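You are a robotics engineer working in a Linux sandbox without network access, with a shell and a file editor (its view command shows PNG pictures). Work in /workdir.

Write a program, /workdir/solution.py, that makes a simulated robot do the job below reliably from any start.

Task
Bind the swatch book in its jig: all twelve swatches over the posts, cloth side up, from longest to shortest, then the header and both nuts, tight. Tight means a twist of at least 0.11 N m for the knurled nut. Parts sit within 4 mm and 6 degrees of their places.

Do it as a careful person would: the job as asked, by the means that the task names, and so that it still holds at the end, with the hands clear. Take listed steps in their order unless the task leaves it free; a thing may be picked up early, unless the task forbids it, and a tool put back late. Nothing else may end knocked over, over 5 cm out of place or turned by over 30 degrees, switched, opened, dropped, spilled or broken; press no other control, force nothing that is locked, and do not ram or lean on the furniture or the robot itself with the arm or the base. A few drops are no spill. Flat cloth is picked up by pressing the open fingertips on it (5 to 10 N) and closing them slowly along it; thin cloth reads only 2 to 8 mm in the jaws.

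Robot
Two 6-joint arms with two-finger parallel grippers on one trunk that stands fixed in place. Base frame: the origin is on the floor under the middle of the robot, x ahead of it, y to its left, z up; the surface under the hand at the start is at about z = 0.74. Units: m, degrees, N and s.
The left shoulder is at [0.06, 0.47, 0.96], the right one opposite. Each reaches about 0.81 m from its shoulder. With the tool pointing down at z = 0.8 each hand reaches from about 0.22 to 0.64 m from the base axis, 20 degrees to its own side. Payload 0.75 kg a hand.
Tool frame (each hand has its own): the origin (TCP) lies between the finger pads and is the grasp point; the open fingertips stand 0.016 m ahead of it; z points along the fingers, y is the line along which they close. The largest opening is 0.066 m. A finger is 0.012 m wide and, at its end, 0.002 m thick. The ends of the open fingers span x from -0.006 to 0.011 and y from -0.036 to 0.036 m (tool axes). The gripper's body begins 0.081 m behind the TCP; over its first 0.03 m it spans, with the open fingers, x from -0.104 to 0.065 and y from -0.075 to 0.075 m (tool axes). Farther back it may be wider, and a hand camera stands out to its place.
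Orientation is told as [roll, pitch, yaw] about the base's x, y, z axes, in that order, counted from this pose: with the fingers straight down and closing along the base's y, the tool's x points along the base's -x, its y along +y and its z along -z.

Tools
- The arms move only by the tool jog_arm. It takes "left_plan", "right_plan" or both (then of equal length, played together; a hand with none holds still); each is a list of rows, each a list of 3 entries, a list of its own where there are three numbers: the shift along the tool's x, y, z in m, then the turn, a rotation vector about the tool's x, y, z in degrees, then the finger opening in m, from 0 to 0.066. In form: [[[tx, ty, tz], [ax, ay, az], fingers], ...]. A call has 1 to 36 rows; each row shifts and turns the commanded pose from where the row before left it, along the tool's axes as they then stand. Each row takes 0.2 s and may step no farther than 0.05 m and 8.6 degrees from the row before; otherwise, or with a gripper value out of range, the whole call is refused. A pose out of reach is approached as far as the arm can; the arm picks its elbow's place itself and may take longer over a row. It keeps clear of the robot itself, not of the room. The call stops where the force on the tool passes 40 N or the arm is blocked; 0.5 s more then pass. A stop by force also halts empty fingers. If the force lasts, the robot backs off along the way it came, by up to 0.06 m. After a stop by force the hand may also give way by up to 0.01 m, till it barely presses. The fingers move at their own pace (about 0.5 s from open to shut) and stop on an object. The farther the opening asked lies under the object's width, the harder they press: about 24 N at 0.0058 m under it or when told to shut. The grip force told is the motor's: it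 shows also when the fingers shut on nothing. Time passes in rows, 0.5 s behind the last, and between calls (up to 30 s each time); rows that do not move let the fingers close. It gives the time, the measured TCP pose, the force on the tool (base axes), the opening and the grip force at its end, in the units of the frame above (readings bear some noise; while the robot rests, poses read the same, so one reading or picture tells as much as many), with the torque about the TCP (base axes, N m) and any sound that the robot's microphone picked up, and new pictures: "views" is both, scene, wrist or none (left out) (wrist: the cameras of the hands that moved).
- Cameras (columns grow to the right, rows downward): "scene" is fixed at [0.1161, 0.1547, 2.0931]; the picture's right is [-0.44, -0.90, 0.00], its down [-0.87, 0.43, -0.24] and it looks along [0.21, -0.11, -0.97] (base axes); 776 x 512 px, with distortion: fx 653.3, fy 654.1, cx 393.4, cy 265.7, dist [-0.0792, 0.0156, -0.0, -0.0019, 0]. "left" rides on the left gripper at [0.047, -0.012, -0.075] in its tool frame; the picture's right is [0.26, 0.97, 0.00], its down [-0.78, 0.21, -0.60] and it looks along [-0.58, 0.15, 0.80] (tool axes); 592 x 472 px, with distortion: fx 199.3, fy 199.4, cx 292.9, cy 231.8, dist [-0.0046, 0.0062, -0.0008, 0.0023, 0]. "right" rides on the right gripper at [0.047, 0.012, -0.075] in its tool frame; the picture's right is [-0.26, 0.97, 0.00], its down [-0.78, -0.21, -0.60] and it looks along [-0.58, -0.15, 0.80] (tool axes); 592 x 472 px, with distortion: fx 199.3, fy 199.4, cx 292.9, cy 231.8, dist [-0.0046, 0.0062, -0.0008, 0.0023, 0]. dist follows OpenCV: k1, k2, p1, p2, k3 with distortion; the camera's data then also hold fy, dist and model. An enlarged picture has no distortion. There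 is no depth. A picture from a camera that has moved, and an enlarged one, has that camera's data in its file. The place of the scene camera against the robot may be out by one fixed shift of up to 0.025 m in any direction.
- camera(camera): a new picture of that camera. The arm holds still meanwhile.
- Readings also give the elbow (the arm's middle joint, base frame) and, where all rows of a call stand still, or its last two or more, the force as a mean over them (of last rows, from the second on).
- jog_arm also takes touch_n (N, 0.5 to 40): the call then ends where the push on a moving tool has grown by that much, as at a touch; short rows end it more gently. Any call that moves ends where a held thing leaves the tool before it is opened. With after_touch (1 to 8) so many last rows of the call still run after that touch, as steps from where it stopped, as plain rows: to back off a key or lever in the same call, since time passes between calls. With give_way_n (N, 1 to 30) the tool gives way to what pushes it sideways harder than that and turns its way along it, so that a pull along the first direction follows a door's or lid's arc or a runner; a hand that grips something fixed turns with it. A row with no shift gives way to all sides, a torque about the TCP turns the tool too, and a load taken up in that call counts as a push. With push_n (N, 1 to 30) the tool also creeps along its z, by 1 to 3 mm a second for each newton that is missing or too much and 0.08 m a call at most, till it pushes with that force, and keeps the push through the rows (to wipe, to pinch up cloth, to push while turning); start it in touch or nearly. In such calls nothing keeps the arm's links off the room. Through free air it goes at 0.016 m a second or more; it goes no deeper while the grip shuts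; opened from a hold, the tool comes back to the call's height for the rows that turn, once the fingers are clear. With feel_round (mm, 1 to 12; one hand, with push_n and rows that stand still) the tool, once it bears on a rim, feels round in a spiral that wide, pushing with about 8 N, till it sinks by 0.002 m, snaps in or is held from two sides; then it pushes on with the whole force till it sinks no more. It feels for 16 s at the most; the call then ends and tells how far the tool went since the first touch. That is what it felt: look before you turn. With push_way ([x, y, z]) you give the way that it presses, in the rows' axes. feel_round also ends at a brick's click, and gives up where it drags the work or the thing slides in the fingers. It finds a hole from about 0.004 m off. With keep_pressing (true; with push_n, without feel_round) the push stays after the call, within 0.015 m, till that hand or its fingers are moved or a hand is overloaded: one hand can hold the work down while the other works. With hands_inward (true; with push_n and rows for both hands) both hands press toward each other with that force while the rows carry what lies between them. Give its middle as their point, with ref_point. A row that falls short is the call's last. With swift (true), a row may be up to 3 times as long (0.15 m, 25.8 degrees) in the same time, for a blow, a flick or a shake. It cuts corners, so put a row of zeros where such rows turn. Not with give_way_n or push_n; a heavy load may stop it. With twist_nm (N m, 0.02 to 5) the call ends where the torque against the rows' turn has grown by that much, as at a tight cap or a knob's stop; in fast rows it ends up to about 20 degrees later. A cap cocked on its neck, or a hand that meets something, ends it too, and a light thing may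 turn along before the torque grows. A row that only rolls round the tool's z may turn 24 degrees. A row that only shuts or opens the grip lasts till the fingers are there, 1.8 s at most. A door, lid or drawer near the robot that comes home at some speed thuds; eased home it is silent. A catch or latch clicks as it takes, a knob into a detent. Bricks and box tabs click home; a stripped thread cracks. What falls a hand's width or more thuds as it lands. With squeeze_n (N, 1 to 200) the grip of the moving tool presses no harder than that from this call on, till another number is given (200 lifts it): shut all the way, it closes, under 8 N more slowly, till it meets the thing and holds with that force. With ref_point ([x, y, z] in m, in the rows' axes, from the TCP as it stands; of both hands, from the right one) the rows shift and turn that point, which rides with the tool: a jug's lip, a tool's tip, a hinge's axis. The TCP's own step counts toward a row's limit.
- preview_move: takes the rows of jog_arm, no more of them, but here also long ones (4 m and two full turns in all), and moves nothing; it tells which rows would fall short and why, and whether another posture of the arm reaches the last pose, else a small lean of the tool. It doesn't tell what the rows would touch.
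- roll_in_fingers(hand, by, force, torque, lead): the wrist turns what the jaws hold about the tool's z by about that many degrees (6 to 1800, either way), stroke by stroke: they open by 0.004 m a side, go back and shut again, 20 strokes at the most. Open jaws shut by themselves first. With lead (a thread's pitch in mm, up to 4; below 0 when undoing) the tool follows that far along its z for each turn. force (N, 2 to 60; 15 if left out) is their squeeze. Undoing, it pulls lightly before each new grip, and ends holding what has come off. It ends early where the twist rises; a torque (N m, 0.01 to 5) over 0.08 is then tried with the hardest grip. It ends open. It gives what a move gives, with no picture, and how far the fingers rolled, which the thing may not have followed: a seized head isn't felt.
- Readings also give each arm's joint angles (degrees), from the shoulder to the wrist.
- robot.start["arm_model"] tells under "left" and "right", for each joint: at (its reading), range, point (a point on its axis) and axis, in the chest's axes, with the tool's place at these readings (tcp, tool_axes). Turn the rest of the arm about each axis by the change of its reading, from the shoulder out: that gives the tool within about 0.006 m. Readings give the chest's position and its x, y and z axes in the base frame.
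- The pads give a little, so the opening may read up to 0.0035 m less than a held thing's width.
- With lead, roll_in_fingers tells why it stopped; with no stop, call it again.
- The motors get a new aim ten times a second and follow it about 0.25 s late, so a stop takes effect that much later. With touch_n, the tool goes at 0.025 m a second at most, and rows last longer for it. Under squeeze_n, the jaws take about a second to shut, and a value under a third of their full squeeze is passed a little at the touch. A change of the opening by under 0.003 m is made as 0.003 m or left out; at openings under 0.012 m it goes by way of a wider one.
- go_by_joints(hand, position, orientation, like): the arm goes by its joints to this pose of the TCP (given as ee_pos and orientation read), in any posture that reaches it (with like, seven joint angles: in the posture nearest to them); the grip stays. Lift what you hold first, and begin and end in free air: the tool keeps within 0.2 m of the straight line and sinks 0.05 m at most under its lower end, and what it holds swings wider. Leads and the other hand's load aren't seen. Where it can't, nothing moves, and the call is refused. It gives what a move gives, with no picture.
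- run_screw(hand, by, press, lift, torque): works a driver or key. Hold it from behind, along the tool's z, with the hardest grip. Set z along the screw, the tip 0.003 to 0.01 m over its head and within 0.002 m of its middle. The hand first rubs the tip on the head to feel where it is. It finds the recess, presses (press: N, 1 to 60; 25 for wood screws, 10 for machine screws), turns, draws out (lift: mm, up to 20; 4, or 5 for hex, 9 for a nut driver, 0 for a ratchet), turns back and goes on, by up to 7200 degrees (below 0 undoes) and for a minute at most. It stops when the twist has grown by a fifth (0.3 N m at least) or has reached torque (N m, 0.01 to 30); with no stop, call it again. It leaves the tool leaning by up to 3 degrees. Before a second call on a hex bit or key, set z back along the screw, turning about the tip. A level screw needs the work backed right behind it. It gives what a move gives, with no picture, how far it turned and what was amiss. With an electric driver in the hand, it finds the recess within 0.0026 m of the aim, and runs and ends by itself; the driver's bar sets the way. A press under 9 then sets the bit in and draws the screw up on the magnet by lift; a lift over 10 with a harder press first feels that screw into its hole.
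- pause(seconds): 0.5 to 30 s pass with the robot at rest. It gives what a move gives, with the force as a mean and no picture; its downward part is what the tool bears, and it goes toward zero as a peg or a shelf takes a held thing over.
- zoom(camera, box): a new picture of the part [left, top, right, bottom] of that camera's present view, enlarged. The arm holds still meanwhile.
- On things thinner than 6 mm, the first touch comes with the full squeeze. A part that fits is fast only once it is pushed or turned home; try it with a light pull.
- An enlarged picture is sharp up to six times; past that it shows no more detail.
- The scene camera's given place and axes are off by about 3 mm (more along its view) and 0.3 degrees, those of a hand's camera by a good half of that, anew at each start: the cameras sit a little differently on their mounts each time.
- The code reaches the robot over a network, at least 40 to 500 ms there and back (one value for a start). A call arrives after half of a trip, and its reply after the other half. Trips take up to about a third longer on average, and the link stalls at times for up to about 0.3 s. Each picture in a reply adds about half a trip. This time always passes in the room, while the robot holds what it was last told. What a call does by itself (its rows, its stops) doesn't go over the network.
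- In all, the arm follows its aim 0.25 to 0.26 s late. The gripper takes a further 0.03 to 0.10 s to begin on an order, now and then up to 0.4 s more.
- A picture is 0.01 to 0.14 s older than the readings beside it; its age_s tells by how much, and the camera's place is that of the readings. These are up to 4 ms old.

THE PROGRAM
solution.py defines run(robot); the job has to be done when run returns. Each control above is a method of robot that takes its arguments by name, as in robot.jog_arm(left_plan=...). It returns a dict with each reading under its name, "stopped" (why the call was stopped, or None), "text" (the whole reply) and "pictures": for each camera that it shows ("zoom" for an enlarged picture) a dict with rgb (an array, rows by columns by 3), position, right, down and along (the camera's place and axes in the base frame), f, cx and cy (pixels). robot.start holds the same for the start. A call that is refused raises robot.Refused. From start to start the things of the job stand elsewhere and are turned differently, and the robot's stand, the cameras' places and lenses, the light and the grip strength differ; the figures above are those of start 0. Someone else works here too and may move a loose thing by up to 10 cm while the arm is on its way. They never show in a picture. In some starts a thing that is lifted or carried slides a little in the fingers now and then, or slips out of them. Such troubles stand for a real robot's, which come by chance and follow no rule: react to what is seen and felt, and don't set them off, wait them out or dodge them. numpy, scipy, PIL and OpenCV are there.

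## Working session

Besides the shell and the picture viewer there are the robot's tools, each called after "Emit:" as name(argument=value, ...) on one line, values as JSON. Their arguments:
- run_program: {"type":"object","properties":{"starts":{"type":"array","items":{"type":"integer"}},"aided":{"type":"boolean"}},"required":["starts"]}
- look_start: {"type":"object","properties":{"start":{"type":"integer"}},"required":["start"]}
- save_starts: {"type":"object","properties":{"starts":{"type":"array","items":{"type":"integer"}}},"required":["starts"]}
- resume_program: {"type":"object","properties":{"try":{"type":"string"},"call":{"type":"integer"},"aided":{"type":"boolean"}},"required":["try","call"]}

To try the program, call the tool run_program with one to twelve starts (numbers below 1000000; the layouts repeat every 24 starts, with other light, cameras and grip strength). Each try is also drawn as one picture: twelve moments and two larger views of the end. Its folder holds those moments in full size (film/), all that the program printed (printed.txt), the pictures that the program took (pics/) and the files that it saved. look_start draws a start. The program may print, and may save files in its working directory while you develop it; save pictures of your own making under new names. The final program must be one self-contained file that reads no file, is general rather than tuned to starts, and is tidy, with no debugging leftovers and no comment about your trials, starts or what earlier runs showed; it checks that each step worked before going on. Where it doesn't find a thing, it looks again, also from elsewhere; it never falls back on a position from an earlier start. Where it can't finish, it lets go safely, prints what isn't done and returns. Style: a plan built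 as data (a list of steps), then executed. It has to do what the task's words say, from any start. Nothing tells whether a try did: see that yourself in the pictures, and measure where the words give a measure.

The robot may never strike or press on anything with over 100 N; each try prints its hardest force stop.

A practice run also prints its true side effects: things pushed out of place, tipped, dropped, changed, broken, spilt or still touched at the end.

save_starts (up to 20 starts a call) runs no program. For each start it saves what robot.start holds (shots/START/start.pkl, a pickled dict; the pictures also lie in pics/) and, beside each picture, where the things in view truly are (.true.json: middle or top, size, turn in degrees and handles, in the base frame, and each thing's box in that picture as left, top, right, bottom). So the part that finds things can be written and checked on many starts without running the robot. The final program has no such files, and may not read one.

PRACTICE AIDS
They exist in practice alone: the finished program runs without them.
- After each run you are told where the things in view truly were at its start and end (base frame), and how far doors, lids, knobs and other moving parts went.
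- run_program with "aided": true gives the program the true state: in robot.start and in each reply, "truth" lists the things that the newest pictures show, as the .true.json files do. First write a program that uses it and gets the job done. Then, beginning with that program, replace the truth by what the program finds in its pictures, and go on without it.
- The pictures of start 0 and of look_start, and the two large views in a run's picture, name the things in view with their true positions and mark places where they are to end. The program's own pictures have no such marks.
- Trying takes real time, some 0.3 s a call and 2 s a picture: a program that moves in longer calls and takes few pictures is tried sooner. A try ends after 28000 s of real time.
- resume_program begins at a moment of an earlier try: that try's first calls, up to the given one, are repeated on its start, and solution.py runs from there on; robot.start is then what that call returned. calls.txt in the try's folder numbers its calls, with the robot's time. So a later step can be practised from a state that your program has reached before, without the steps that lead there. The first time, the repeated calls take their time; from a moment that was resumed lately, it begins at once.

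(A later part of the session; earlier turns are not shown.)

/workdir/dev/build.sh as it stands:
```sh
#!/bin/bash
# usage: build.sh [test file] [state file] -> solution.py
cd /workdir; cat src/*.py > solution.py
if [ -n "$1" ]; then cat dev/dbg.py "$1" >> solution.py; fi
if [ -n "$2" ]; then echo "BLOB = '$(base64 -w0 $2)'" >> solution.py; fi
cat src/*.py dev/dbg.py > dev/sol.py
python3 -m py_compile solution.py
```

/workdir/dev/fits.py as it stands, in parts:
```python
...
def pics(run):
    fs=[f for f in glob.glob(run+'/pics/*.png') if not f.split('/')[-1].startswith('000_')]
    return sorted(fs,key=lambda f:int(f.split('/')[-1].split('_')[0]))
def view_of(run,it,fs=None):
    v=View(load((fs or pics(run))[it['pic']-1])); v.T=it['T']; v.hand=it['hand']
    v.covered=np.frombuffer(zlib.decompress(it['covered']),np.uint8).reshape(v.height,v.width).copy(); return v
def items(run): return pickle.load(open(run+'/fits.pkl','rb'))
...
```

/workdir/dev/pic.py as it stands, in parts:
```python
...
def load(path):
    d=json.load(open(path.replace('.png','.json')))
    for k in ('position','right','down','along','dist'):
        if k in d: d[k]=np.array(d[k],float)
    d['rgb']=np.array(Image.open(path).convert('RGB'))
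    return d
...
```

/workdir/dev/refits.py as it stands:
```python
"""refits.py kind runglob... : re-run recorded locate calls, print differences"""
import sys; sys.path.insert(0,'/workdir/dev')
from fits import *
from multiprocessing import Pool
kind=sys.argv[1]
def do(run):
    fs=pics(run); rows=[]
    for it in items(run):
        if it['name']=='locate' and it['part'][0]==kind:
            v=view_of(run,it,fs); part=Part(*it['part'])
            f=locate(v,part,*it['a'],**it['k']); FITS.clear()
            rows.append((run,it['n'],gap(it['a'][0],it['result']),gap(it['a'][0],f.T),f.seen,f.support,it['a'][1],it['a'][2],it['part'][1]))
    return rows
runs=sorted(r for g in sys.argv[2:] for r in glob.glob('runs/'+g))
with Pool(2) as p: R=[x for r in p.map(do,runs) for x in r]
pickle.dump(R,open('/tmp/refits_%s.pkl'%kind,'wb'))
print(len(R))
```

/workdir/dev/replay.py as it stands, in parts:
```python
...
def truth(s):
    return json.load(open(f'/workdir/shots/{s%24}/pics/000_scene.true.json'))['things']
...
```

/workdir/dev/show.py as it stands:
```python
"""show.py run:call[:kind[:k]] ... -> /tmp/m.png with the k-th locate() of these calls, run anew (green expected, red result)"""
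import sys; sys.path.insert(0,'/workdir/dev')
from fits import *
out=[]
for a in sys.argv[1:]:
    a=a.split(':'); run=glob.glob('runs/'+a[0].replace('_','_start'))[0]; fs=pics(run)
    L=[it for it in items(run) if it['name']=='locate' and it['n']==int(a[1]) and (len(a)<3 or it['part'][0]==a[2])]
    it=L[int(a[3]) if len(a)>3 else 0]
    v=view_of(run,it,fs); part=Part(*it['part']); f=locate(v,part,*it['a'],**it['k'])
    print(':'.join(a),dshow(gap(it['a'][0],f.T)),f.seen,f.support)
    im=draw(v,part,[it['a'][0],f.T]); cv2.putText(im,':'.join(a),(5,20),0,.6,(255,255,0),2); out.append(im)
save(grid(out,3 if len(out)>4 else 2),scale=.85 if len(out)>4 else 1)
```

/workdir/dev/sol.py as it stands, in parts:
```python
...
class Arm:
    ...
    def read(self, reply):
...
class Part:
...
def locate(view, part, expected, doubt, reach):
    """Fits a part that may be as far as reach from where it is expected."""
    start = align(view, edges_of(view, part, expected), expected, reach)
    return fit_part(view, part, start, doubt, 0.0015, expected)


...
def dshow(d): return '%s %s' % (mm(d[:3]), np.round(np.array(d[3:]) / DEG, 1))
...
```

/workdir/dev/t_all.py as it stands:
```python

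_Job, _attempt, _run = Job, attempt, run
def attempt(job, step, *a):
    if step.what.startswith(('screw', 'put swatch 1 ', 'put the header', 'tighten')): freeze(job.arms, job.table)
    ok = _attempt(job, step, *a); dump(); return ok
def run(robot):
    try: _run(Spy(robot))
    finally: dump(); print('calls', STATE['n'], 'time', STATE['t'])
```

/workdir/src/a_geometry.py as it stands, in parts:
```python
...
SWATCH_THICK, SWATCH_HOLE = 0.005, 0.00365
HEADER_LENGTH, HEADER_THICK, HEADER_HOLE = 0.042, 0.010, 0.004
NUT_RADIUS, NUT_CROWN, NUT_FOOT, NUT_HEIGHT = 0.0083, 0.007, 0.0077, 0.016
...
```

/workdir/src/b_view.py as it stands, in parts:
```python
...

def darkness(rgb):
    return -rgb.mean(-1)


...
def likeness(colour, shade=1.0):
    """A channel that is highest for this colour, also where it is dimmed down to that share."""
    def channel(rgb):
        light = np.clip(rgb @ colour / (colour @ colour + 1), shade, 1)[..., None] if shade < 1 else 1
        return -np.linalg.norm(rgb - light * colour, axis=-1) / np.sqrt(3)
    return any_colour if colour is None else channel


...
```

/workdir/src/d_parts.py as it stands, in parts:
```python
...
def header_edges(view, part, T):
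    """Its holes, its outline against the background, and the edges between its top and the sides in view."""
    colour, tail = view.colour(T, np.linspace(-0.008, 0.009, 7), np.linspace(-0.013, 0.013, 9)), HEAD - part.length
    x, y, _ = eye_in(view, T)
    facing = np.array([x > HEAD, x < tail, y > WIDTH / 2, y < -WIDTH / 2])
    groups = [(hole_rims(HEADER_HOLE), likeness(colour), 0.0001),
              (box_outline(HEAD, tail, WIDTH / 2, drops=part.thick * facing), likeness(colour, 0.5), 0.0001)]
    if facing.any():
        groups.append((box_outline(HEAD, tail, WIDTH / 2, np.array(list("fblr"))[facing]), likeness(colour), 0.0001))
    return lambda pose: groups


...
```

View /tmp/m.png

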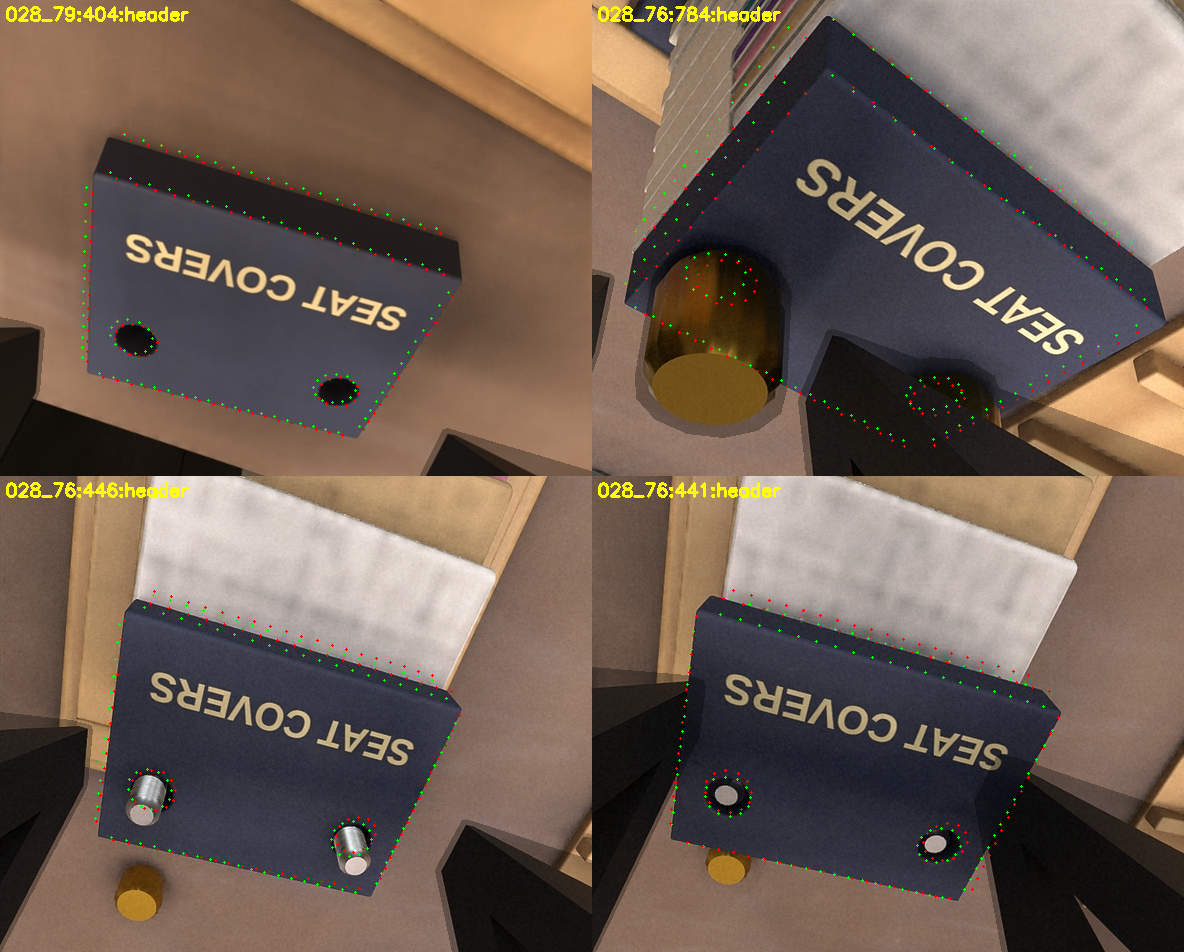

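```bash
cd /workdir && python3 - <<'EOF'
p='src/d_parts.py'; s=open(p).read()
s=s.replace("likeness(colour, 0.5), 0.0001)]","likeness(colour, 0.2), 0.0001)]")
s=s.replace("""np.array(list("fblr"))[facing]), likeness(colour), 0.0001))""","""np.array(list("fblr"))[facing]), brightness, 0.0001))""")
open(p,'w').write(s)
p='src/b_view.py'; s=open(p).read()
s=s.replace('''def darkness(rgb):
    return -rgb.mean(-1)
''','''def brightness(rgb):
    return rgb.mean(-1)


def darkness(rgb):
    return -rgb.mean(-1)
''')
open(p,'w').write(s)
EOF
dev/build.sh dev/t_all.py
cat > /tmp/hs.py <<'EOF'
import sys; sys.path.insert(0,'/workdir/dev')
from fits import *
R=pickle.load(open('/tmp/refits_header.pkl','rb'))
for run in sorted({r[0] for r in R}):
    S=[r for r in R if r[0]==run and r[7]==0.008]
    if S:
        o=np.array([r[2][:3] for r in S])*1000; n=np.array([r[3][:3] for r in S])*1000
        print(run[-2:],len(S),'old sd',o.std(0),'new sd',n.std(0),'mean',n.mean(0),'max',abs(n).max(0),'sup1 %.2f %.2f'%(min(r[5][1] for r in S),np.median([r[5][1] for r in S])),'seen1 %.2f'%min(r[4][1] for r in S), 'sup2 %.2f'%min(r[5][-1] for r in S))
        print('    low:',[(r[1],round(r[5][1],2),round(r[5][-1],2)) for r in S if r[5][1]<.65 or r[5][-1]<.5])
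for r in R:
    if r[7]!=0.008 and (r[5][1]<.75 or r[5][-1]<.7) and not(r[0].endswith('54') and r[1]>490): print(r[0][-2:],r[1],r[7],dshow(r[3]),r[4],r[5])
EOF
OMP_NUM_THREADS=1 python3 dev/refits.py header '028_*' '027_*'; python3 /tmp/hs.py
```

```text
634
53 87 old sd [1.03 0.99 0.58] new sd [0.74 0.74 0.4 ] mean [-0.62  0.84  0.56] max [1.84 1.9  1.36] sup1 0.67 0.85 seen1 0.56 sup2 0.00
    low: [(869, np.float64(0.94), np.float64(0.0))]
65 73 old sd [0.54 0.68 0.4 ] new sd [0.57 0.65 0.42] mean [0.61 1.61 0.44] max [1.69 2.64 1.2 ] sup1 0.61 0.84 seen1 0.61 sup2 0.76
    low: [(773, np.float64(0.64), np.float64(0.94)), (789, np.float64(0.61), np.float64(0.9)), (794, np.float64(0.63), np.float64(0.94)), (799, np.float64(0.63), np.float64(0.93))]
72 72 old sd [0.83 0.94 0.38] new sd [0.85 0.85 0.47] mean [-0.03  0.44  0.66] max [1.86 2.09 1.67] sup1 0.68 0.89 seen1 0.41 sup2 0.76
    low: []
74 39 old sd [1.17 1.83 0.83] new sd [1.16 1.16 0.46] mean [ 1.85 -1.58  0.42] max [7.47 3.54 1.24] sup1 0.02 0.89 seen1 0.67 sup2 0.11
    low: [(739, np.float64(0.03), np.float64(0.95)), (768, np.float64(0.02), np.float64(0.89)), (796, np.float64(0.06), np.float64(0.11))]
76 55 old sd [1.78 0.88 3.03] new sd [0.69 0.81 0.96] mean [-0.23  0.55  1.38] max [2.27 2.12 4.8 ] sup1 0.83 0.95 seen1 0.62 sup2 0.66
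    low: []
79 79 old sd [1.07 0.91 0.73] new sd [0.74 0.92 0.52] mean [-0.21  1.07  0.55] max [1.93 4.66 1.35] sup1 0.50 0.85 seen1 0.56 sup2 0.59
    low: [(618, np.float64(0.5), np.float64(0.63))]
80 34 old sd [0.43 0.46 0.57] new sd [0.48 0.43 0.51] mean [ 0.49 -0.91  0.  ] max [1.28 1.6  0.78] sup1 0.78 1.00 seen1 0.70 sup2 0.55
    low: []
81 68 old sd [0.78 0.84 0.69] new sd [0.6  0.66 0.37] mean [-0.88 -0.41  0.38] max [1.93 1.85 1.1 ] sup1 0.59 0.89 seen1 0.50 sup2 0.79
    low: [(629, np.float64(0.59), np.float64(0.97))]
51 476 0.012 [0.3 0.4 0.1] [ 0.1  0.  -0.1] [1. 1. 1.] [1.   0.71 1.  ]
51 478 0.012 [ 0.2 -0.4  0.1] [ 0.2 -0.1  0.3] [1. 1. 1.] [1.  0.7 1. ]
53 393 0.012 [-0.1 -0.5  0.1] [-0.   0.2 -0. ] [1. 1. 1.] [1.   0.73 1.  ]
53 399 0.01 [-1.2  0.1 -0.3] [-0.   0.2 -0.6] [1.   0.74 1.  ] [1.   0.29 1.  ]
53 402 0.01 [-0.5  0.   0.1] [0.2 0.  0.2] [1.   0.76 1.  ] [1.   0.62 0.95]
53 406 0.01 [ 0.3 -0.  -0.2] [-0.   0.   0.2] [1.   0.74 1.  ] [1.   0.39 1.  ]
53 408 0.01 [-0.2 -0.   0.1] [-0.   0.2 -0.2] [1.   0.74 1.  ] [0.54 0.55 1.  ]
53 411 0.005 [-1.  -0.3 -2.1] [-0.   0.1  0.1] [1. 1. 1.] [0.71 0.65 1.  ]
54 463 0.012 [-0.6  0.4 -1.1] [0.2 0.3 0.1] [1. 1. 1.] [1.   0.71 1.  ]
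54 465 0.012 [-0.1 -0.2  0.2] [0.2 0.2 0. ] [1. 1. 1.] [1.   0.71 1.  ]
65 71 0.012 [-0.6  0.3 -0.3] [-0.1 -0.  -0.1] [1. 1. 1.] [1.   0.71 1.  ]
65 73 0.012 [-0.1 -0.1 -0.1] [-0.1 -0.1  0.3] [1.   0.95 1.  ] [1.  0.7 1. ]
65 79 0.01 [-0.1  0.   0.1] [-0.1  0.1 -0.1] [1.   0.74 1.  ] [1.   0.61 1.  ]
65 84 0.012 [ 0.5  0.6 -0.2] [-0.1 -0.   0.2] [1. 1. 1.] [1.   0.71 1.  ]
65 495 0.012 [-0.2 -0.2  0.2] [-0.  -0.1  0.2] [1. 1. 1.] [1.   0.71 1.  ]
65 497 0.012 [-0.1  0.1 -0.1] [-0.  -0.1  0.3] [1. 1. 1.] [1.   0.71 1.  ]
65 501 0.01 [ 0.5  0.2 -0. ] [ 0.  -0.2  0.2] [1.   0.74 1.  ] [1.   0.61 1.  ]
65 504 0.01 [-0.   0.   0.1] [-0.1 -0.  -0.1] [1.   0.76 1.  ] [1.   0.62 1.  ]
65 509 0.01 [ 0.1 -0.1 -0.1] [0.1 0.1 0.2] [1.   0.74 1.  ] [1.   0.45 0.95]
65 511 0.01 [-0.  -0.   0.1] [ 0.   0.  -0.1] [1.   0.74 1.  ] [0.75 0.59 0.74]
65 514 0.005 [-0.4  0.3 -2.5] [-0.2 -0.  -0.2] [1. 1. 1.] [0.75 0.65 1.  ]
72 397 0.012 [-0.4  0.2  0.7] [-0.  -0.3 -0.1] [1. 1. 1.] [1.   0.71 1.  ]
72 399 0.012 [ 0.1  0.1 -0.1] [-0.1 -0.3 -0.2] [1. 1. 1.] [1.  0.7 1. ]
72 406 0.01 [-0.1 -0.   0. ] [0.  0.1 0.1] [1.   0.71 0.79] [1.   0.62 1.  ]
72 410 0.01 [ 0.2 -0.  -0.1] [-0.1  0.1 -0.1] [1.   0.71 0.79] [1.   0.51 1.  ]
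72 412 0.01 [-0.1 -0.1  0.1] [0.2 0.  0.2] [1.   0.71 0.79] [0.79 0.53 1.  ]
73 468 0.012 [2.8 2.8 0.9] [-0.   0.   0.9] [1. 1. 1.] [0.   0.02 0.11]
73 468 0.012 [2.8 2.8 0.9] [-0.2 -0.2  0.8] [1. 1. 1.] [0.   0.02 0.11]
73 468 0.012 [ 5.   0.3 -0.1] [-0.1  0.4  1. ] [1. 1. 1.] [0.   0.03 0.05]
73 468 0.012 [1.  5.2 0.5] [-0.1  0.9  1. ] [1. 1. 1.] [0.   0.02 0.05]
73 468 0.012 [-10.6   2.7  -4.4] [ 2.2 -5.1  1.1] [1.   0.98 0.89] [0.08 0.09 0.29]
73 468 0.012 [5.7 4.8 0.1] [0.1 0.8 0.6] [1. 1. 1.] [0.   0.   0.05]
74 423 0.012 [0.  0.4 0.3] [-0.2 -0.3 -0.3] [1. 1. 1.] [1.   0.65 1.  ]
74 425 0.012 [-0.1 -0.   0.2] [-0.4 -0.5 -0. ] [1. 1. 1.] [1.   0.71 1.  ]
74 432 0.01 [-0.1  0.   0.1] [-0.1  0.2 -0.1] [1.   0.76 1.  ] [1.  0.7 1. ]
74 436 0.01 [-0.1  0.   0. ] [-0.2  0.3 -0.2] [1.   0.74 1.  ] [1.   0.61 1.  ]
74 438 0.01 [ 0.8  0.2 -0.1] [-0.5 -1.1 -0.5] [1.   0.74 1.  ] [0.79 0.51 1.  ]
74 441 0.005 [-0.5  0.3 -1. ] [-0.1 -0.3  0. ] [1. 1. 1.] [0.79 0.68 1.  ]
79 404 0.012 [0.4 1.  0.2] [0.  0.  0.1] [1. 1. 1.] [1.   0.71 1.  ]
79 406 0.012 [-0.1  0.1 -0. ] [-0.   0.1 -0.1] [1. 1. 1.] [1.   0.71 1.  ]
79 410 0.01 [1.  0.  1.3] [ 1.  -0.1  0.4] [1.   0.74 1.  ] [1.   0.49 1.  ]
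79 413 0.01 [-0.4  0.   0.1] [-0.1 -0.3 -0.2] [1.   0.76 1.  ] [1.   0.62 1.  ]
79 417 0.01 [ 0.1 -0.  -0.1] [-0.   0.1  0. ] [1.   0.76 1.  ] [0.96 0.62 1.  ]
79 419 0.01 [-0.1  0.   0.1] [-0.1 -0.  -0.1] [1.   0.74 1.  ] [0.67 0.57 1.  ]
79 422 0.005 [-0.5 -0.2 -1.3] [-0.1 -0.  -0.1] [1. 1. 1.] [0.83 0.73 1.  ]
80 479 0.012 [ 0.4 -0.2 -0.1] [-0.   0.1 -0. ] [1. 1. 1.] [1.   0.71 1.  ]
80 481 0.012 [ 0.1  0.  -0.1] [-0.  -0.  -0.2] [1. 1. 1.] [1.   0.71 1.  ]
80 485 0.01 [0.2 0.  0.6] [ 0.1 -0.3  0.1] [1.   0.76 1.  ] [1.   0.62 1.  ]
80 488 0.01 [-0.2  0.  -5.6] [-0.1 -3.   0. ] [1.   0.79 1.  ] [1.   0.63 1.  ]
80 492 0.01 [ 0.2 -0.  -0.2] [-0.1  0.1 -0.1] [1.   0.77 1.  ] [0.92 0.63 1.  ]
80 494 0.01 [-0.   0.   0.1] [-0. -0. -0.] [1.   0.77 1.  ] [0.79 0.61 1.  ]
81 499 0.012 [-0.8  0.4 -0.1] [ 0.1  0.  -0. ] [1. 1. 1.] [1.   0.71 1.  ]
81 501 0.012 [-0.1 -0.3  0.6] [ 0.1 -0.1  0.1] [1. 1. 1.] [1.   0.71 1.  ]
81 513 0.01 [ 0.1 -0.  -0.1] [-0.   0.1  0. ] [1.   0.74 1.  ] [1.   0.59 1.  ]
81 515 0.01 [ 0.1 -0.  -0. ] [-0. -0.  0.] [1.   0.74 1.  ] [0.75 0.55 1.  ]
81 518 0.005 [-0.6  0.8 -1.2] [ 0.1 -0.1 -0.2] [1. 1. 1.] [0.83 0.65 1.  ]
82 633 0.012 [12.1  3.1  4.3] [ 0.2 -0.  -1.7] [1.   0.91 1.  ] [0.08 0.02 0.  ]
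82 633 0.012 [13.2 -0.   4.4] [-7.  -2.6  3.4] [1. 1. 1.] [0.   0.02 0.  ]
82 633 0.012 [ 9.5 -0.   4.6] [-6.3 -5.   4.4] [1. 1. 1.] [0.   0.08 0.  ]
82 633 0.012 [15.2 -0.   5. ] [-7.2 -2.2  3.3] [1. 1. 1.] [0.   0.06 0.  ]
82 633 0.012 [ 9.1 -0.   3.3] [-7.  -2.5  3.4] [1.   0.95 1.  ] [0.   0.06 0.  ]
82 633 0.012 [ 0.3 -0.   0. ] [ 0.1  0.  -0.1] [1. 1. 1.] [0. 0. 0.]
82 645 0.012 [0.8 0.5 0.7] [0.2 0.3 0. ] [1. 1. 1.] [1.   0.71 1.  ]
82 647 0.012 [ 0.5  0.1 -0.1] [0.2 0.4 0.3] [1. 1. 1.] [1.   0.71 1.  ]
82 651 0.01 [ 0.1  0.2 -0.5] [ 0.   0.3 -0.1] [1.   0.74 1.  ] [1.   0.67 1.  ]
82 654 0.01 [-0.2  0.  -0. ] [ 0.  -0.1 -0.1] [1.   0.76 1.  ] [1.   0.62 1.  ]
82 659 0.01 [ 0.4 -0.  -0.2] [ 0.2 -0.4  0.3] [1.   0.74 1.  ] [0.92 0.45 1.  ]
82 661 0.01 [-0.2 -0.   0.1] [0.  0.1 0.1] [1.   0.74 1.  ] [0.71 0.57 1.  ]
82 664 0.005 [ 0.5  0.7 -0.9] [-0.  -0.1  0.2] [1. 1. 1.] [0.62 0.65 1.  ]
```

```bash
cd /workdir && cat > /tmp/t.py <<'EOF'
import sys; sys.path.insert(0,'/workdir/dev')
from fits import *
for a in ['028_79:404','028_79:406','028_72:397','028_81:499','028_82:645','028_76:428','028_80:462','028_79:413','028_76:780','028_76:782']:
    a=a.split(':'); run=glob.glob('runs/'+a[0].replace('_','_start'))[0]; fs=pics(run)
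    it=[it for it in items(run) if it['name']=='locate' and it['n']==int(a[1]) and it['part'][0]=='header'][0]
    v=view_of(run,it,fs); part=Part(*it['part']); out=[]
    for th in (0.008,0.0085,0.009,0.0095,0.010,0.0105):
        part.thick=th; f=locate(v,part,*it['a'],**it['k']); out.append(f.support[1])
    print(a,np.array(out))
print([t for t in truth(79) if 'header' in t['name']])
EOF
python3 /tmp/t.py
```

```text
['028_79', '404'] [0.71 0.71 1.   1.   0.71 0.71]
['028_79', '406'] [0.71 0.71 0.79 0.92 0.71 0.71]
['028_72', '397'] [0.71 0.71 0.76 0.89 0.71 0.71]
['028_81', '499'] [0.71 0.71 1.   1.   0.71 0.71]
['028_82', '645'] [0.71 0.71 0.71 0.71 0.71 0.71]
['028_76', '428'] [0.95 1.   1.   1.   1.   1.  ]
['028_80', '462'] [1. 1. 1. 1. 1. 1.]
['028_79', '413'] [0.62 0.62 1.   1.   0.62 0.62]
['028_76', '780'] [1. 1. 1. 1. 1. 1.]
['028_76', '782'] [0.98 1.   1.   1.   0.88 0.87]
[{'name': 'book header', 'centre': [0.294, 0.011, 0.745], 'size': [0.058, 0.042, 0.01], 'yaw': 99.0, 'tilt': 0, 'foot_top_z': [0.74, 0.75], 'box': [408, 301, 442, 334]}]
```

```bash
cd /workdir && python3 - <<'EOF'
p='src/d_parts.py'; s=open(p).read()
s=s.replace("drops=part.thick * facing)","drops=(part.thick - BEVEL) * facing)")
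open(p,'w').write(s)
p='src/a_geometry.py'; s=open(p).read()
s=s.replace("HEADER_LENGTH, HEADER_THICK, HEADER_HOLE = 0.042, 0.010, 0.004","HEADER_LENGTH, HEADER_THICK, HEADER_HOLE, BEVEL = 0.042, 0.010, 0.004, 0.0007")
open(p,'w').write(s)
EOF
dev/build.sh dev/t_all.py; OMP_NUM_THREADS=1 python3 dev/refits.py header '028_*' '027_*'; python3 /tmp/hs.py | grep -v "\[0\.[01 ]" | cut -c1-170 | head -40; grep -h -B12 '!!!!' runs/028_start74/notes.txt | grep -v "settle\|cal " | head -50 | cut -c1-190
```

```text
634
53 87 old sd [1.03 0.99 0.58] new sd [0.64 0.7  0.39] mean [-0.79  0.9   0.58] max [1.86 1.9  1.94] sup1 0.68 0.81 seen1 0.56 sup2 0.68
    low: []
65 73 old sd [0.54 0.68 0.4 ] new sd [0.7  0.62 0.67] mean [0.39 1.36 0.6 ] max [1.55 2.65 2.03] sup1 0.60 0.91 seen1 0.61 sup2 0.76
    low: [(738, np.float64(0.64), np.float64(0.94)), (751, np.float64(0.62), np.float64(0.88)), (799, np.float64(0.64), np.float64(0.97)), (805, np.float64(0.62), np.floa
72 72 old sd [0.83 0.94 0.38] new sd [0.82 1.77 0.91] mean [-0.28 -0.2   0.9 ] max [1.88 4.49 3.29] sup1 0.60 0.89 seen1 0.41 sup2 0.07
    low: [(627, np.float64(0.65), np.float64(1.0)), (635, np.float64(0.65), np.float64(0.93)), (666, np.float64(0.6), np.float64(0.93)), (696, np.float64(0.63), np.float6
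74 39 old sd [1.17 1.83 0.83] new sd [1.33 1.16 1.19] mean [ 1.79 -1.49  0.2 ] max [6.64 3.47 5.51] sup1 0.02 0.97 seen1 0.67 sup2 0.05
    low: [(739, np.float64(0.06), np.float64(1.0)), (768, np.float64(0.02), np.float64(0.11)), (796, np.float64(0.2), np.float64(0.05))]
76 55 old sd [1.78 0.88 3.03] new sd [0.77 0.71 1.08] mean [-0.44  0.43  1.4 ] max [2.48 1.6  4.89] sup1 0.83 0.96 seen1 0.62 sup2 0.61
    low: []
79 79 old sd [1.07 0.91 0.73] new sd [0.74 0.79 0.3 ] mean [-0.58  0.97  0.44] max [2.06 2.47 0.99] sup1 0.78 0.98 seen1 0.56 sup2 0.84
    low: []
80 34 old sd [0.43 0.46 0.57] new sd [0.44 0.47 0.55] mean [ 0.4  -1.01  0.1 ] max [1.23 2.28 0.89] sup1 0.78 0.87 seen1 0.70 sup2 0.00
    low: [(525, np.float64(1.0), np.float64(0.0))]
81 68 old sd [0.78 0.84 0.69] new sd [0.57 0.64 0.39] mean [-1.09 -0.46  0.35] max [1.97 2.   0.93] sup1 0.80 0.94 seen1 0.55 sup2 0.70
    low: []
53 395 0.012 [ 0.1 -0.2  0.3] [ 0.   0.2 -0.1] [1. 1. 1.] [1.   0.73 1.  ]
53 399 0.01 [-1.3  0.1 -0.3] [-0.1  0.1 -0.7] [1.   0.74 1.  ] [1.   0.39 1.  ]
53 406 0.01 [ 0.2 -0.  -0.2] [-0.  -0.   0.2] [1.   0.74 1.  ] [1.   0.53 1.  ]
53 408 0.01 [-0.2  0.   0.1] [-0.   0.2 -0.1] [1.   0.74 1.  ] [0.54 0.57 1.  ]
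53 411 0.005 [-1.  -0.3 -2.1] [-0.   0.1  0.1] [1. 1. 1.] [0.71 0.65 1.  ]
65 71 0.012 [-0.6  0.3 -0.3] [-0.1 -0.  -0.1] [1. 1. 1.] [1.   0.74 1.  ]
65 73 0.012 [-0.1 -0.1 -0.1] [-0.1 -0.1  0.3] [1.   0.95 1.  ] [1.   0.71 1.  ]
65 79 0.01 [-0.   0.   0.1] [-0.1  0.1 -0.2] [1.   0.74 1.  ] [1.   0.73 1.  ]
65 84 0.012 [ 0.5  0.6 -0.2] [-0.1 -0.   0.2] [1. 1. 1.] [1.   0.71 1.  ]
65 495 0.012 [-0.2 -0.2  0.2] [-0.  -0.1  0.2] [1. 1. 1.] [1.   0.73 1.  ]
65 497 0.012 [-0.1  0.1 -0.1] [-0.  -0.1  0.3] [1. 1. 1.] [1.   0.71 1.  ]
65 511 0.01 [-0. -0.  0.] [ 0.  0. -0.] [1.   0.74 1.  ] [0.75 0.65 0.84]
72 412 0.01 [-0.1 -0.1  0.1] [0.2 0.  0.2] [1.   0.71 0.79] [0.79 0.53 1.  ]
74 425 0.012 [-0.1 -0.   0.2] [-0.4 -0.5 -0. ] [1. 1. 1.] [1.   0.71 1.  ]
79 410 0.01 [ 0.3 -0.   1.6] [ 0.1  0.2 -0.5] [1.   0.74 1.  ] [1.   0.57 1.  ]
79 419 0.01 [-0.1  0.   0.1] [-0.1 -0.  -0.1] [1.   0.74 1.  ] [0.67 0.63 1.  ]
80 479 0.012 [ 0.4 -0.2 -0.1] [-0.   0.1 -0. ] [1. 1. 1.] [1.   0.73 1.  ]
80 481 0.012 [ 0.1  0.  -0.1] [-0.  -0.  -0.2] [1. 1. 1.] [1.   0.71 1.  ]
81 505 0.01 [ 0.3  0.1 -0. ] [-0.1 -0.1 -0.2] [1.   0.74 1.  ] [1.   0.73 1.  ]
82 645 0.012 [0.8 0.5 0.7] [0.2 0.3 0. ] [1. 1. 1.] [1.   0.71 1.  ]
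82 647 0.012 [ 0.5  0.1 -0.1] [0.2 0.4 0.3] [1. 1. 1.] [1.   0.71 1.  ]
185 t321    post score 1.55 fall 140
185 t321   posts [-0.4  0.8  0.2]
188 t327    lowered [-0.9 -0.2 -0.7]
189 t327   inspect [ 4.3 -0.   0. ] [-0.1 -0.8 -0. ] [1.   1.   0.42 0.  ] [0.46 0.43 1.   0.  ] at [528.8  18.  830.3] yaw 0.1 tilt [-0.4 -0. ]
189 t327   inspect [-1.  -0.   0.8] [ 1.2 -4.7  3. ] [1.   1.   0.43 0.  ] [0.54 0.46 0.38 0.  ] at [523.5  18.  831.1] yaw 3.2 tilt [-4.3 -1.5]
189 t327   inspect [ 5.2  0.  -0.3] [0.4 5.7 1.7] [1.  1.  0.4 0. ] [0.29 0.83 0.   0.  ] at [529.7  18.1 829.9] yaw 1.8 tilt [ 6.  -0.5]
189 t327   inspect [-2.1  1.  21.9] [ -0.6 -17.   -1.3] [1.   1.   0.37 0.  ] [0.33 0.43 0.18 0.  ] at [522.5  18.9 852.2] yaw -1.2 tilt [-16.4   0.6]
189 t327   inspect [ -1.8   3.5 -13.3] [ 1.  12.8  1. ] [1.   1.   0.37 0.  ] [0.04 0.   0.14 0.  ] at [522.5  21.5 817. ] yaw 1.0 tilt [13.1 -1. ]
189 t327   inspect [-4.4  1.4 23.7] [  0.5 -26.4  -1.4] [1.   0.77 0.47 0.  ] [0.42 0.07 0.21 0.  ] at [520.2  19.4 854.1] yaw -1.1 tilt [-25.1  -0.3]
189 t327   inspect [  0.6  -2.2 -15. ] [ 2.9 25.9 -0.3] [1.   1.   0.43 0.42] [0.   0.06 0.42 0.25] at [525.   15.8 815.3] yaw -0.8 tilt [25.3 -3. ]
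189 t327 !!!! Trouble('swatch 5 is not to be seen in the fingers')
--
615 t1073   TURN 27 of 28 0.12100000000000001 free roll -0.040 [-1.2 -0.7 -0.6] 16.1
616 t1074   FELT False 0.049
618 t1076   header [ 0.2 -2.   0. ] [ 0.2  0.  -0.7] [0.21 0.65] [0.8 1. ]
618 t1076   NUT [ 1.2 -0.5 -0.1] to go -0.6 [1. 1.] [0.88 1.  ] ([0.528, 0.039, 0.832], 66.0, 0)
621 t1082   TURN 28 of 28 0.12100000000000001 free roll -0.020 [-0.8  0.2  0.2] 16.1
622 t1083   FELT False 0.029
624 t1085   header [-0.8  0.9  2.1] [-0.6  1.  -1.5] [0.17 0.7 ] [0.   0.89]
624 t1085   NUT [ 2.9 -3.3 -1.7] to go -0.7 [1. 1.] [0.96 1.  ] ([0.529, 0.039, 0.832], 66.0, 0)
624 t1085 !!!! Trouble('the left nut is not on its post')
--
709 t1249   inspect [0.4 0.1 0.2] [ 0.3  1.4 -0. ] [0.83 0.5 ] [1. 1.] at [530.2  36.  856.8] yaw 2.1 tilt [ 1.1 -0. ]
709 t1249   SUNK 0 [-3.9  0.6 -6.5] hand [-3.9  1.  -5.9]
711 t1256   inspect [-2.3  0.   3.5] [-0.7  0.2 -0. ] [0.83 0.54] [1. 1.] at [527.6  35.8 856.7] yaw 2.0 tilt [0.1 0.1]
711 t1256   SUNK 1.3 [-1.5  0.9 -6.4] hand [-4.2  0.8 -2.8]
713 t1263   inspect [ 6.  -0.9  3.3] [0.7 7.9 0. ] [1.  0.5] [0.42 0.5 ] at [535.1  36.1 852.8] yaw 2.1 tilt [ 7.5 -0.6]
713 t1263   inspect [-0.1 -3.3  1.2] [ -1.  -13.4  -0.1] [0.75 0.46] [0.33 0.08] at [529.1  33.5 850.7] yaw 2.0 tilt [-13.7   0.3]
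713 t1263   inspect [2.2 0.4 4.8] [-2.4 12.7  0.2] [0.92 0.57] [0.5  0.81] at [531.2  37.3 854.4] yaw 2.6 tilt [12.1  2.7]
713 t1263   SUNK 2.0 [-1.8  0.1 -4.4] hand [-5.8 -0.5  4.6]
715 t1270   inspect [-5.8  2.   5.8] [-3.7  1.3 -0. ] [0.67 0.54] [0.5 0.8] at [526.   38.2 856.4] yaw 2.7 tilt [3.8 1.8]
715 t1270   inspect [-6.1  1.7  6.5] [-0.9 -4.4 -0.4] [0.71 0.54] [0.94 0.8 ] at [525.7  37.9 857.1] yaw 2.0 tilt [-1.8 -1.3]
715 t1270   SUNK 3.0 [-0.2 -1.6 -6.8] hand [-10.3  -2.    8.1]
715 t1270 !!!! Trouble('the left nut did not go onto its post')
728 t1286   moved the right nut [ 369.7 -180.8  770. ] yaw -0.0 tilt [ 0. -0.]
728 t1286 ==== STEP tighten the left nut 2
728 t1286 == LEG the left nut left cost 0.1 lean 30 [283.3 -99.  755.7] yaw 0.0 tilt [ 0. -0.] 
730 t1298   refit the left nut [0.1 0.1 0.1] [-0.4 -0.4  0. ] [1. 1.] [1. 1.]
731 t1301   down [-2.  -0.7 -0.8] [ 0.1 -0.1 -0.1] [-0.2 -1.5  1.7]
732 t1301   refit the left nut [-0.1  0.2 -0. ] [-0.2 -0.4  0. ] [1. 1.] [1. 1.]
733 t1302   down [ 0.3 -0.4 -0.6] [-0.1  0.1  0.1] [-0.5  0.4  0.4]
734 t1304   grip 16.1 17.6 [-0.6  0.3 -0.9]
736 t1305   inspect [-0.6  0.3 -0.3] [ 0.2 -0.2 -0. ] [0.83 0.5 ] [0.95 1.  ] at [283.  -98.2 785.5] yaw -68.6 tilt [-0.6  0.2]
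739 t1311   header [2.4 2.7 0.4] [ 0.   0.  -0.1] [1.   0.95] [0.   0.32]
739 t1311 !!!! Trouble('the header is not to be seen')
757 t1336 ==== STEP tighten the left nut 3
757 t1336 == LEG the left nut left cost 0.1 lean 30 [ 284.1 -100.1  755.8] yaw 0.0 tilt [-0. -0.] 
759 t1348   refit the left nut [ 0.1  0.4 -0.1] [-0.4 -0.4  0. ] [1. 1.] [1. 1.]
760 t1350   down [ 0.2 -0.6  0. ] [ 0.  -0.1  0.1] [-0.7 -0.1 -0.2]
761 t1350   refit the left nut [ 0.  -0.1  0.3] [-0.2 -0.4  0. ] [1. 1.] [0.96 1.  ]
```

```bash
cd /workdir && grep -h -B8 '!!!!' runs/028_start82/notes.txt | grep "inspect\|!!!!\|stack\|refit" | head -24 | cut -c1-150; python3 dev/show.py 028_74:189:swatch 028_74:187:swatch 028_74:624:header 028_72:627:header 2>&1 | tail -5
```

```text
56 t122   refit the left nut [ 1.6 -1.6 -1.7] [ 0.2  0.2 -0. ] [1. 1.] [0.12 0.  ]
56 t122   refit the left nut [ 1.1 -0.6 -0.2] [ 1.4 -0.9  0. ] [1. 1.] [0.21 0.29]
56 t122   refit the left nut [-15.3   0.5   9.4] [ 0.2 -0.1  0. ] [1. 1.] [0.12 0.36]
56 t122   refit the left nut [ 9.  -1.2 -5.7] [-1.7 -2.2 -0. ] [1. 1.] [0.38 0.25]
56 t122   refit the left nut [-21.6   1.7  13.8] [-6.4 -5.3 -0. ] [1. 1.] [0.29 0.29]
56 t122   refit the left nut [ 25.5  -3.4 -17.6] [-3.6 -6.2 -0. ] [1. 1.] [0.58 0.29]
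56 t122 !!!! Trouble('the left nut is not where it was')
68 t151   refit the left nut [-2.1  0.4  2.4] [-0.1  0.3 -0. ] [1. 1.] [0.38 0.54]
68 t151   refit the left nut [-2.5  0.5  2.6] [-0.5  0.6 -0. ] [1. 1.] [0.42 0.5 ]
68 t151   refit the left nut [-4.2  0.7  3.6] [-1.9  1.1  0. ] [1. 1.] [0.42 0.54]
68 t151   refit the left nut [ 6.6 -0.8 -3.5] [-1.1 -0.5 -0. ] [1. 1.] [0.29 0.54]
68 t151   refit the left nut [-20.2   1.6  12.9] [ 4.3  0.4 -0. ] [1. 1.] [0.29 0.14]
68 t151   refit the left nut [ 24.7  -3.2 -15.6] [-3.4 -4.8  0. ] [1. 1.] [0.33 0.29]
68 t151 !!!! Trouble('the left nut is not where it was')
80 t181   refit the left nut [-1.5  0.2  1.8] [0.2 0.3 0. ] [1. 1.] [0.38 0.61]
80 t181   refit the left nut [-1.9  0.3  2.1] [ 0.4  2.  -0. ] [1. 1.] [0.42 0.57]
80 t181   refit the left nut [-2.   0.3  2.1] [0.4 1.4 0. ] [1. 1.] [0.38 0.61]
80 t181   refit the left nut [13.3  0.2 -8.4] [ 2.4 -2.3  0. ] [1. 1.] [0.29 0.57]
80 t181   refit the left nut [-18.3   1.5  11.6] [ 1.   5.6 -0. ] [1. 1.] [0.33 0.21]
80 t181   refit the left nut [ 19.9   0.8 -12.6] [-1.1  3.1 -0. ] [1. 1.] [0.08 0.54]
80 t181 !!!! Trouble('the left nut is not where it was')
92 t209   refit the left nut [-2.3  0.2  2.3] [-0.3  0.3 -0. ] [1. 1.] [0.29 0.5 ]
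92 t209   refit the left nut [-2.4  0.2  2.4] [-0.4  0.8 -0. ] [1. 1.] [0.29 0.5 ]
92 t209   refit the left nut [-8.8  1.   7.3] [1.1 2.7 0. ] [1. 1.] [0.42 0.32]
Traceback (most recent call last):
  File "/workdir/dev/show.py", line 8, in <module>
    it=L[int(a[3]) if len(a)>3 else 0]
       ~^^^^^^^^^^^^^^^^^^^^^^^^^^^^^^
IndexError: list index out of range
```

```bash
cd /workdir && grep -h -B1 '!!!!' runs/028_start82/notes.txt | grep "!!!!" | cut -c1-150; python3 dev/show.py 028_74:189:swatch  028_74:624:header 028_72:627:header 028_82:68:nut 2>&1 | tail -5
```

```text
56 t122 !!!! Trouble('the left nut is not where it was')
68 t151 !!!! Trouble('the left nut is not where it was')
80 t181 !!!! Trouble('the left nut is not where it was')
92 t209 !!!! Trouble('the left nut is not where it was')
104 t239 !!!! Trouble('the left nut is not where it was')
179 t387 !!!! Stopped('stopped in row 14 (left hand): the held thing left the tool; the commanded pose is now the measured one')
533 t986 !!!! Trouble('swatch 10 is not to be seen in the fingers')
633 t1146 !!!! Trouble('the header is not where it was')
664 t1195 !!!! Trouble('no hand can bring the left nut to the posts')
674 t1206 !!!! Trouble('no hand can bring the left nut to the posts')
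681 t1206 !!!! Trouble('no hand can bring the left nut to the posts')
688 t1206 !!!! Trouble('no hand can bring the left nut to the posts')
695 t1206 !!!! Trouble('no hand can bring the left nut to the posts')
028_74:189:swatch [ 4.3 -0.   0. ] [-0.1 -0.8 -0. ] [1.   1.   0.42 0.  ] [0.46 0.43 1.   0.  ]
028_74:624:header [ 1.  -1.8  0.5] [ 0.5 -0.3 -0.6] [0.21 0.68 1.  ] [0.6  0.96 1.  ]
028_72:627:header [-1.   1.6  0.6] [ 0.1  0.3 -2.1] [0.25 0.52 1.  ] [1.   0.65 1.  ]
028_82:68:nut [-2.1  0.4  2.4] [-0.1  0.3 -0. ] [1. 1.] [0.38 0.54]
```

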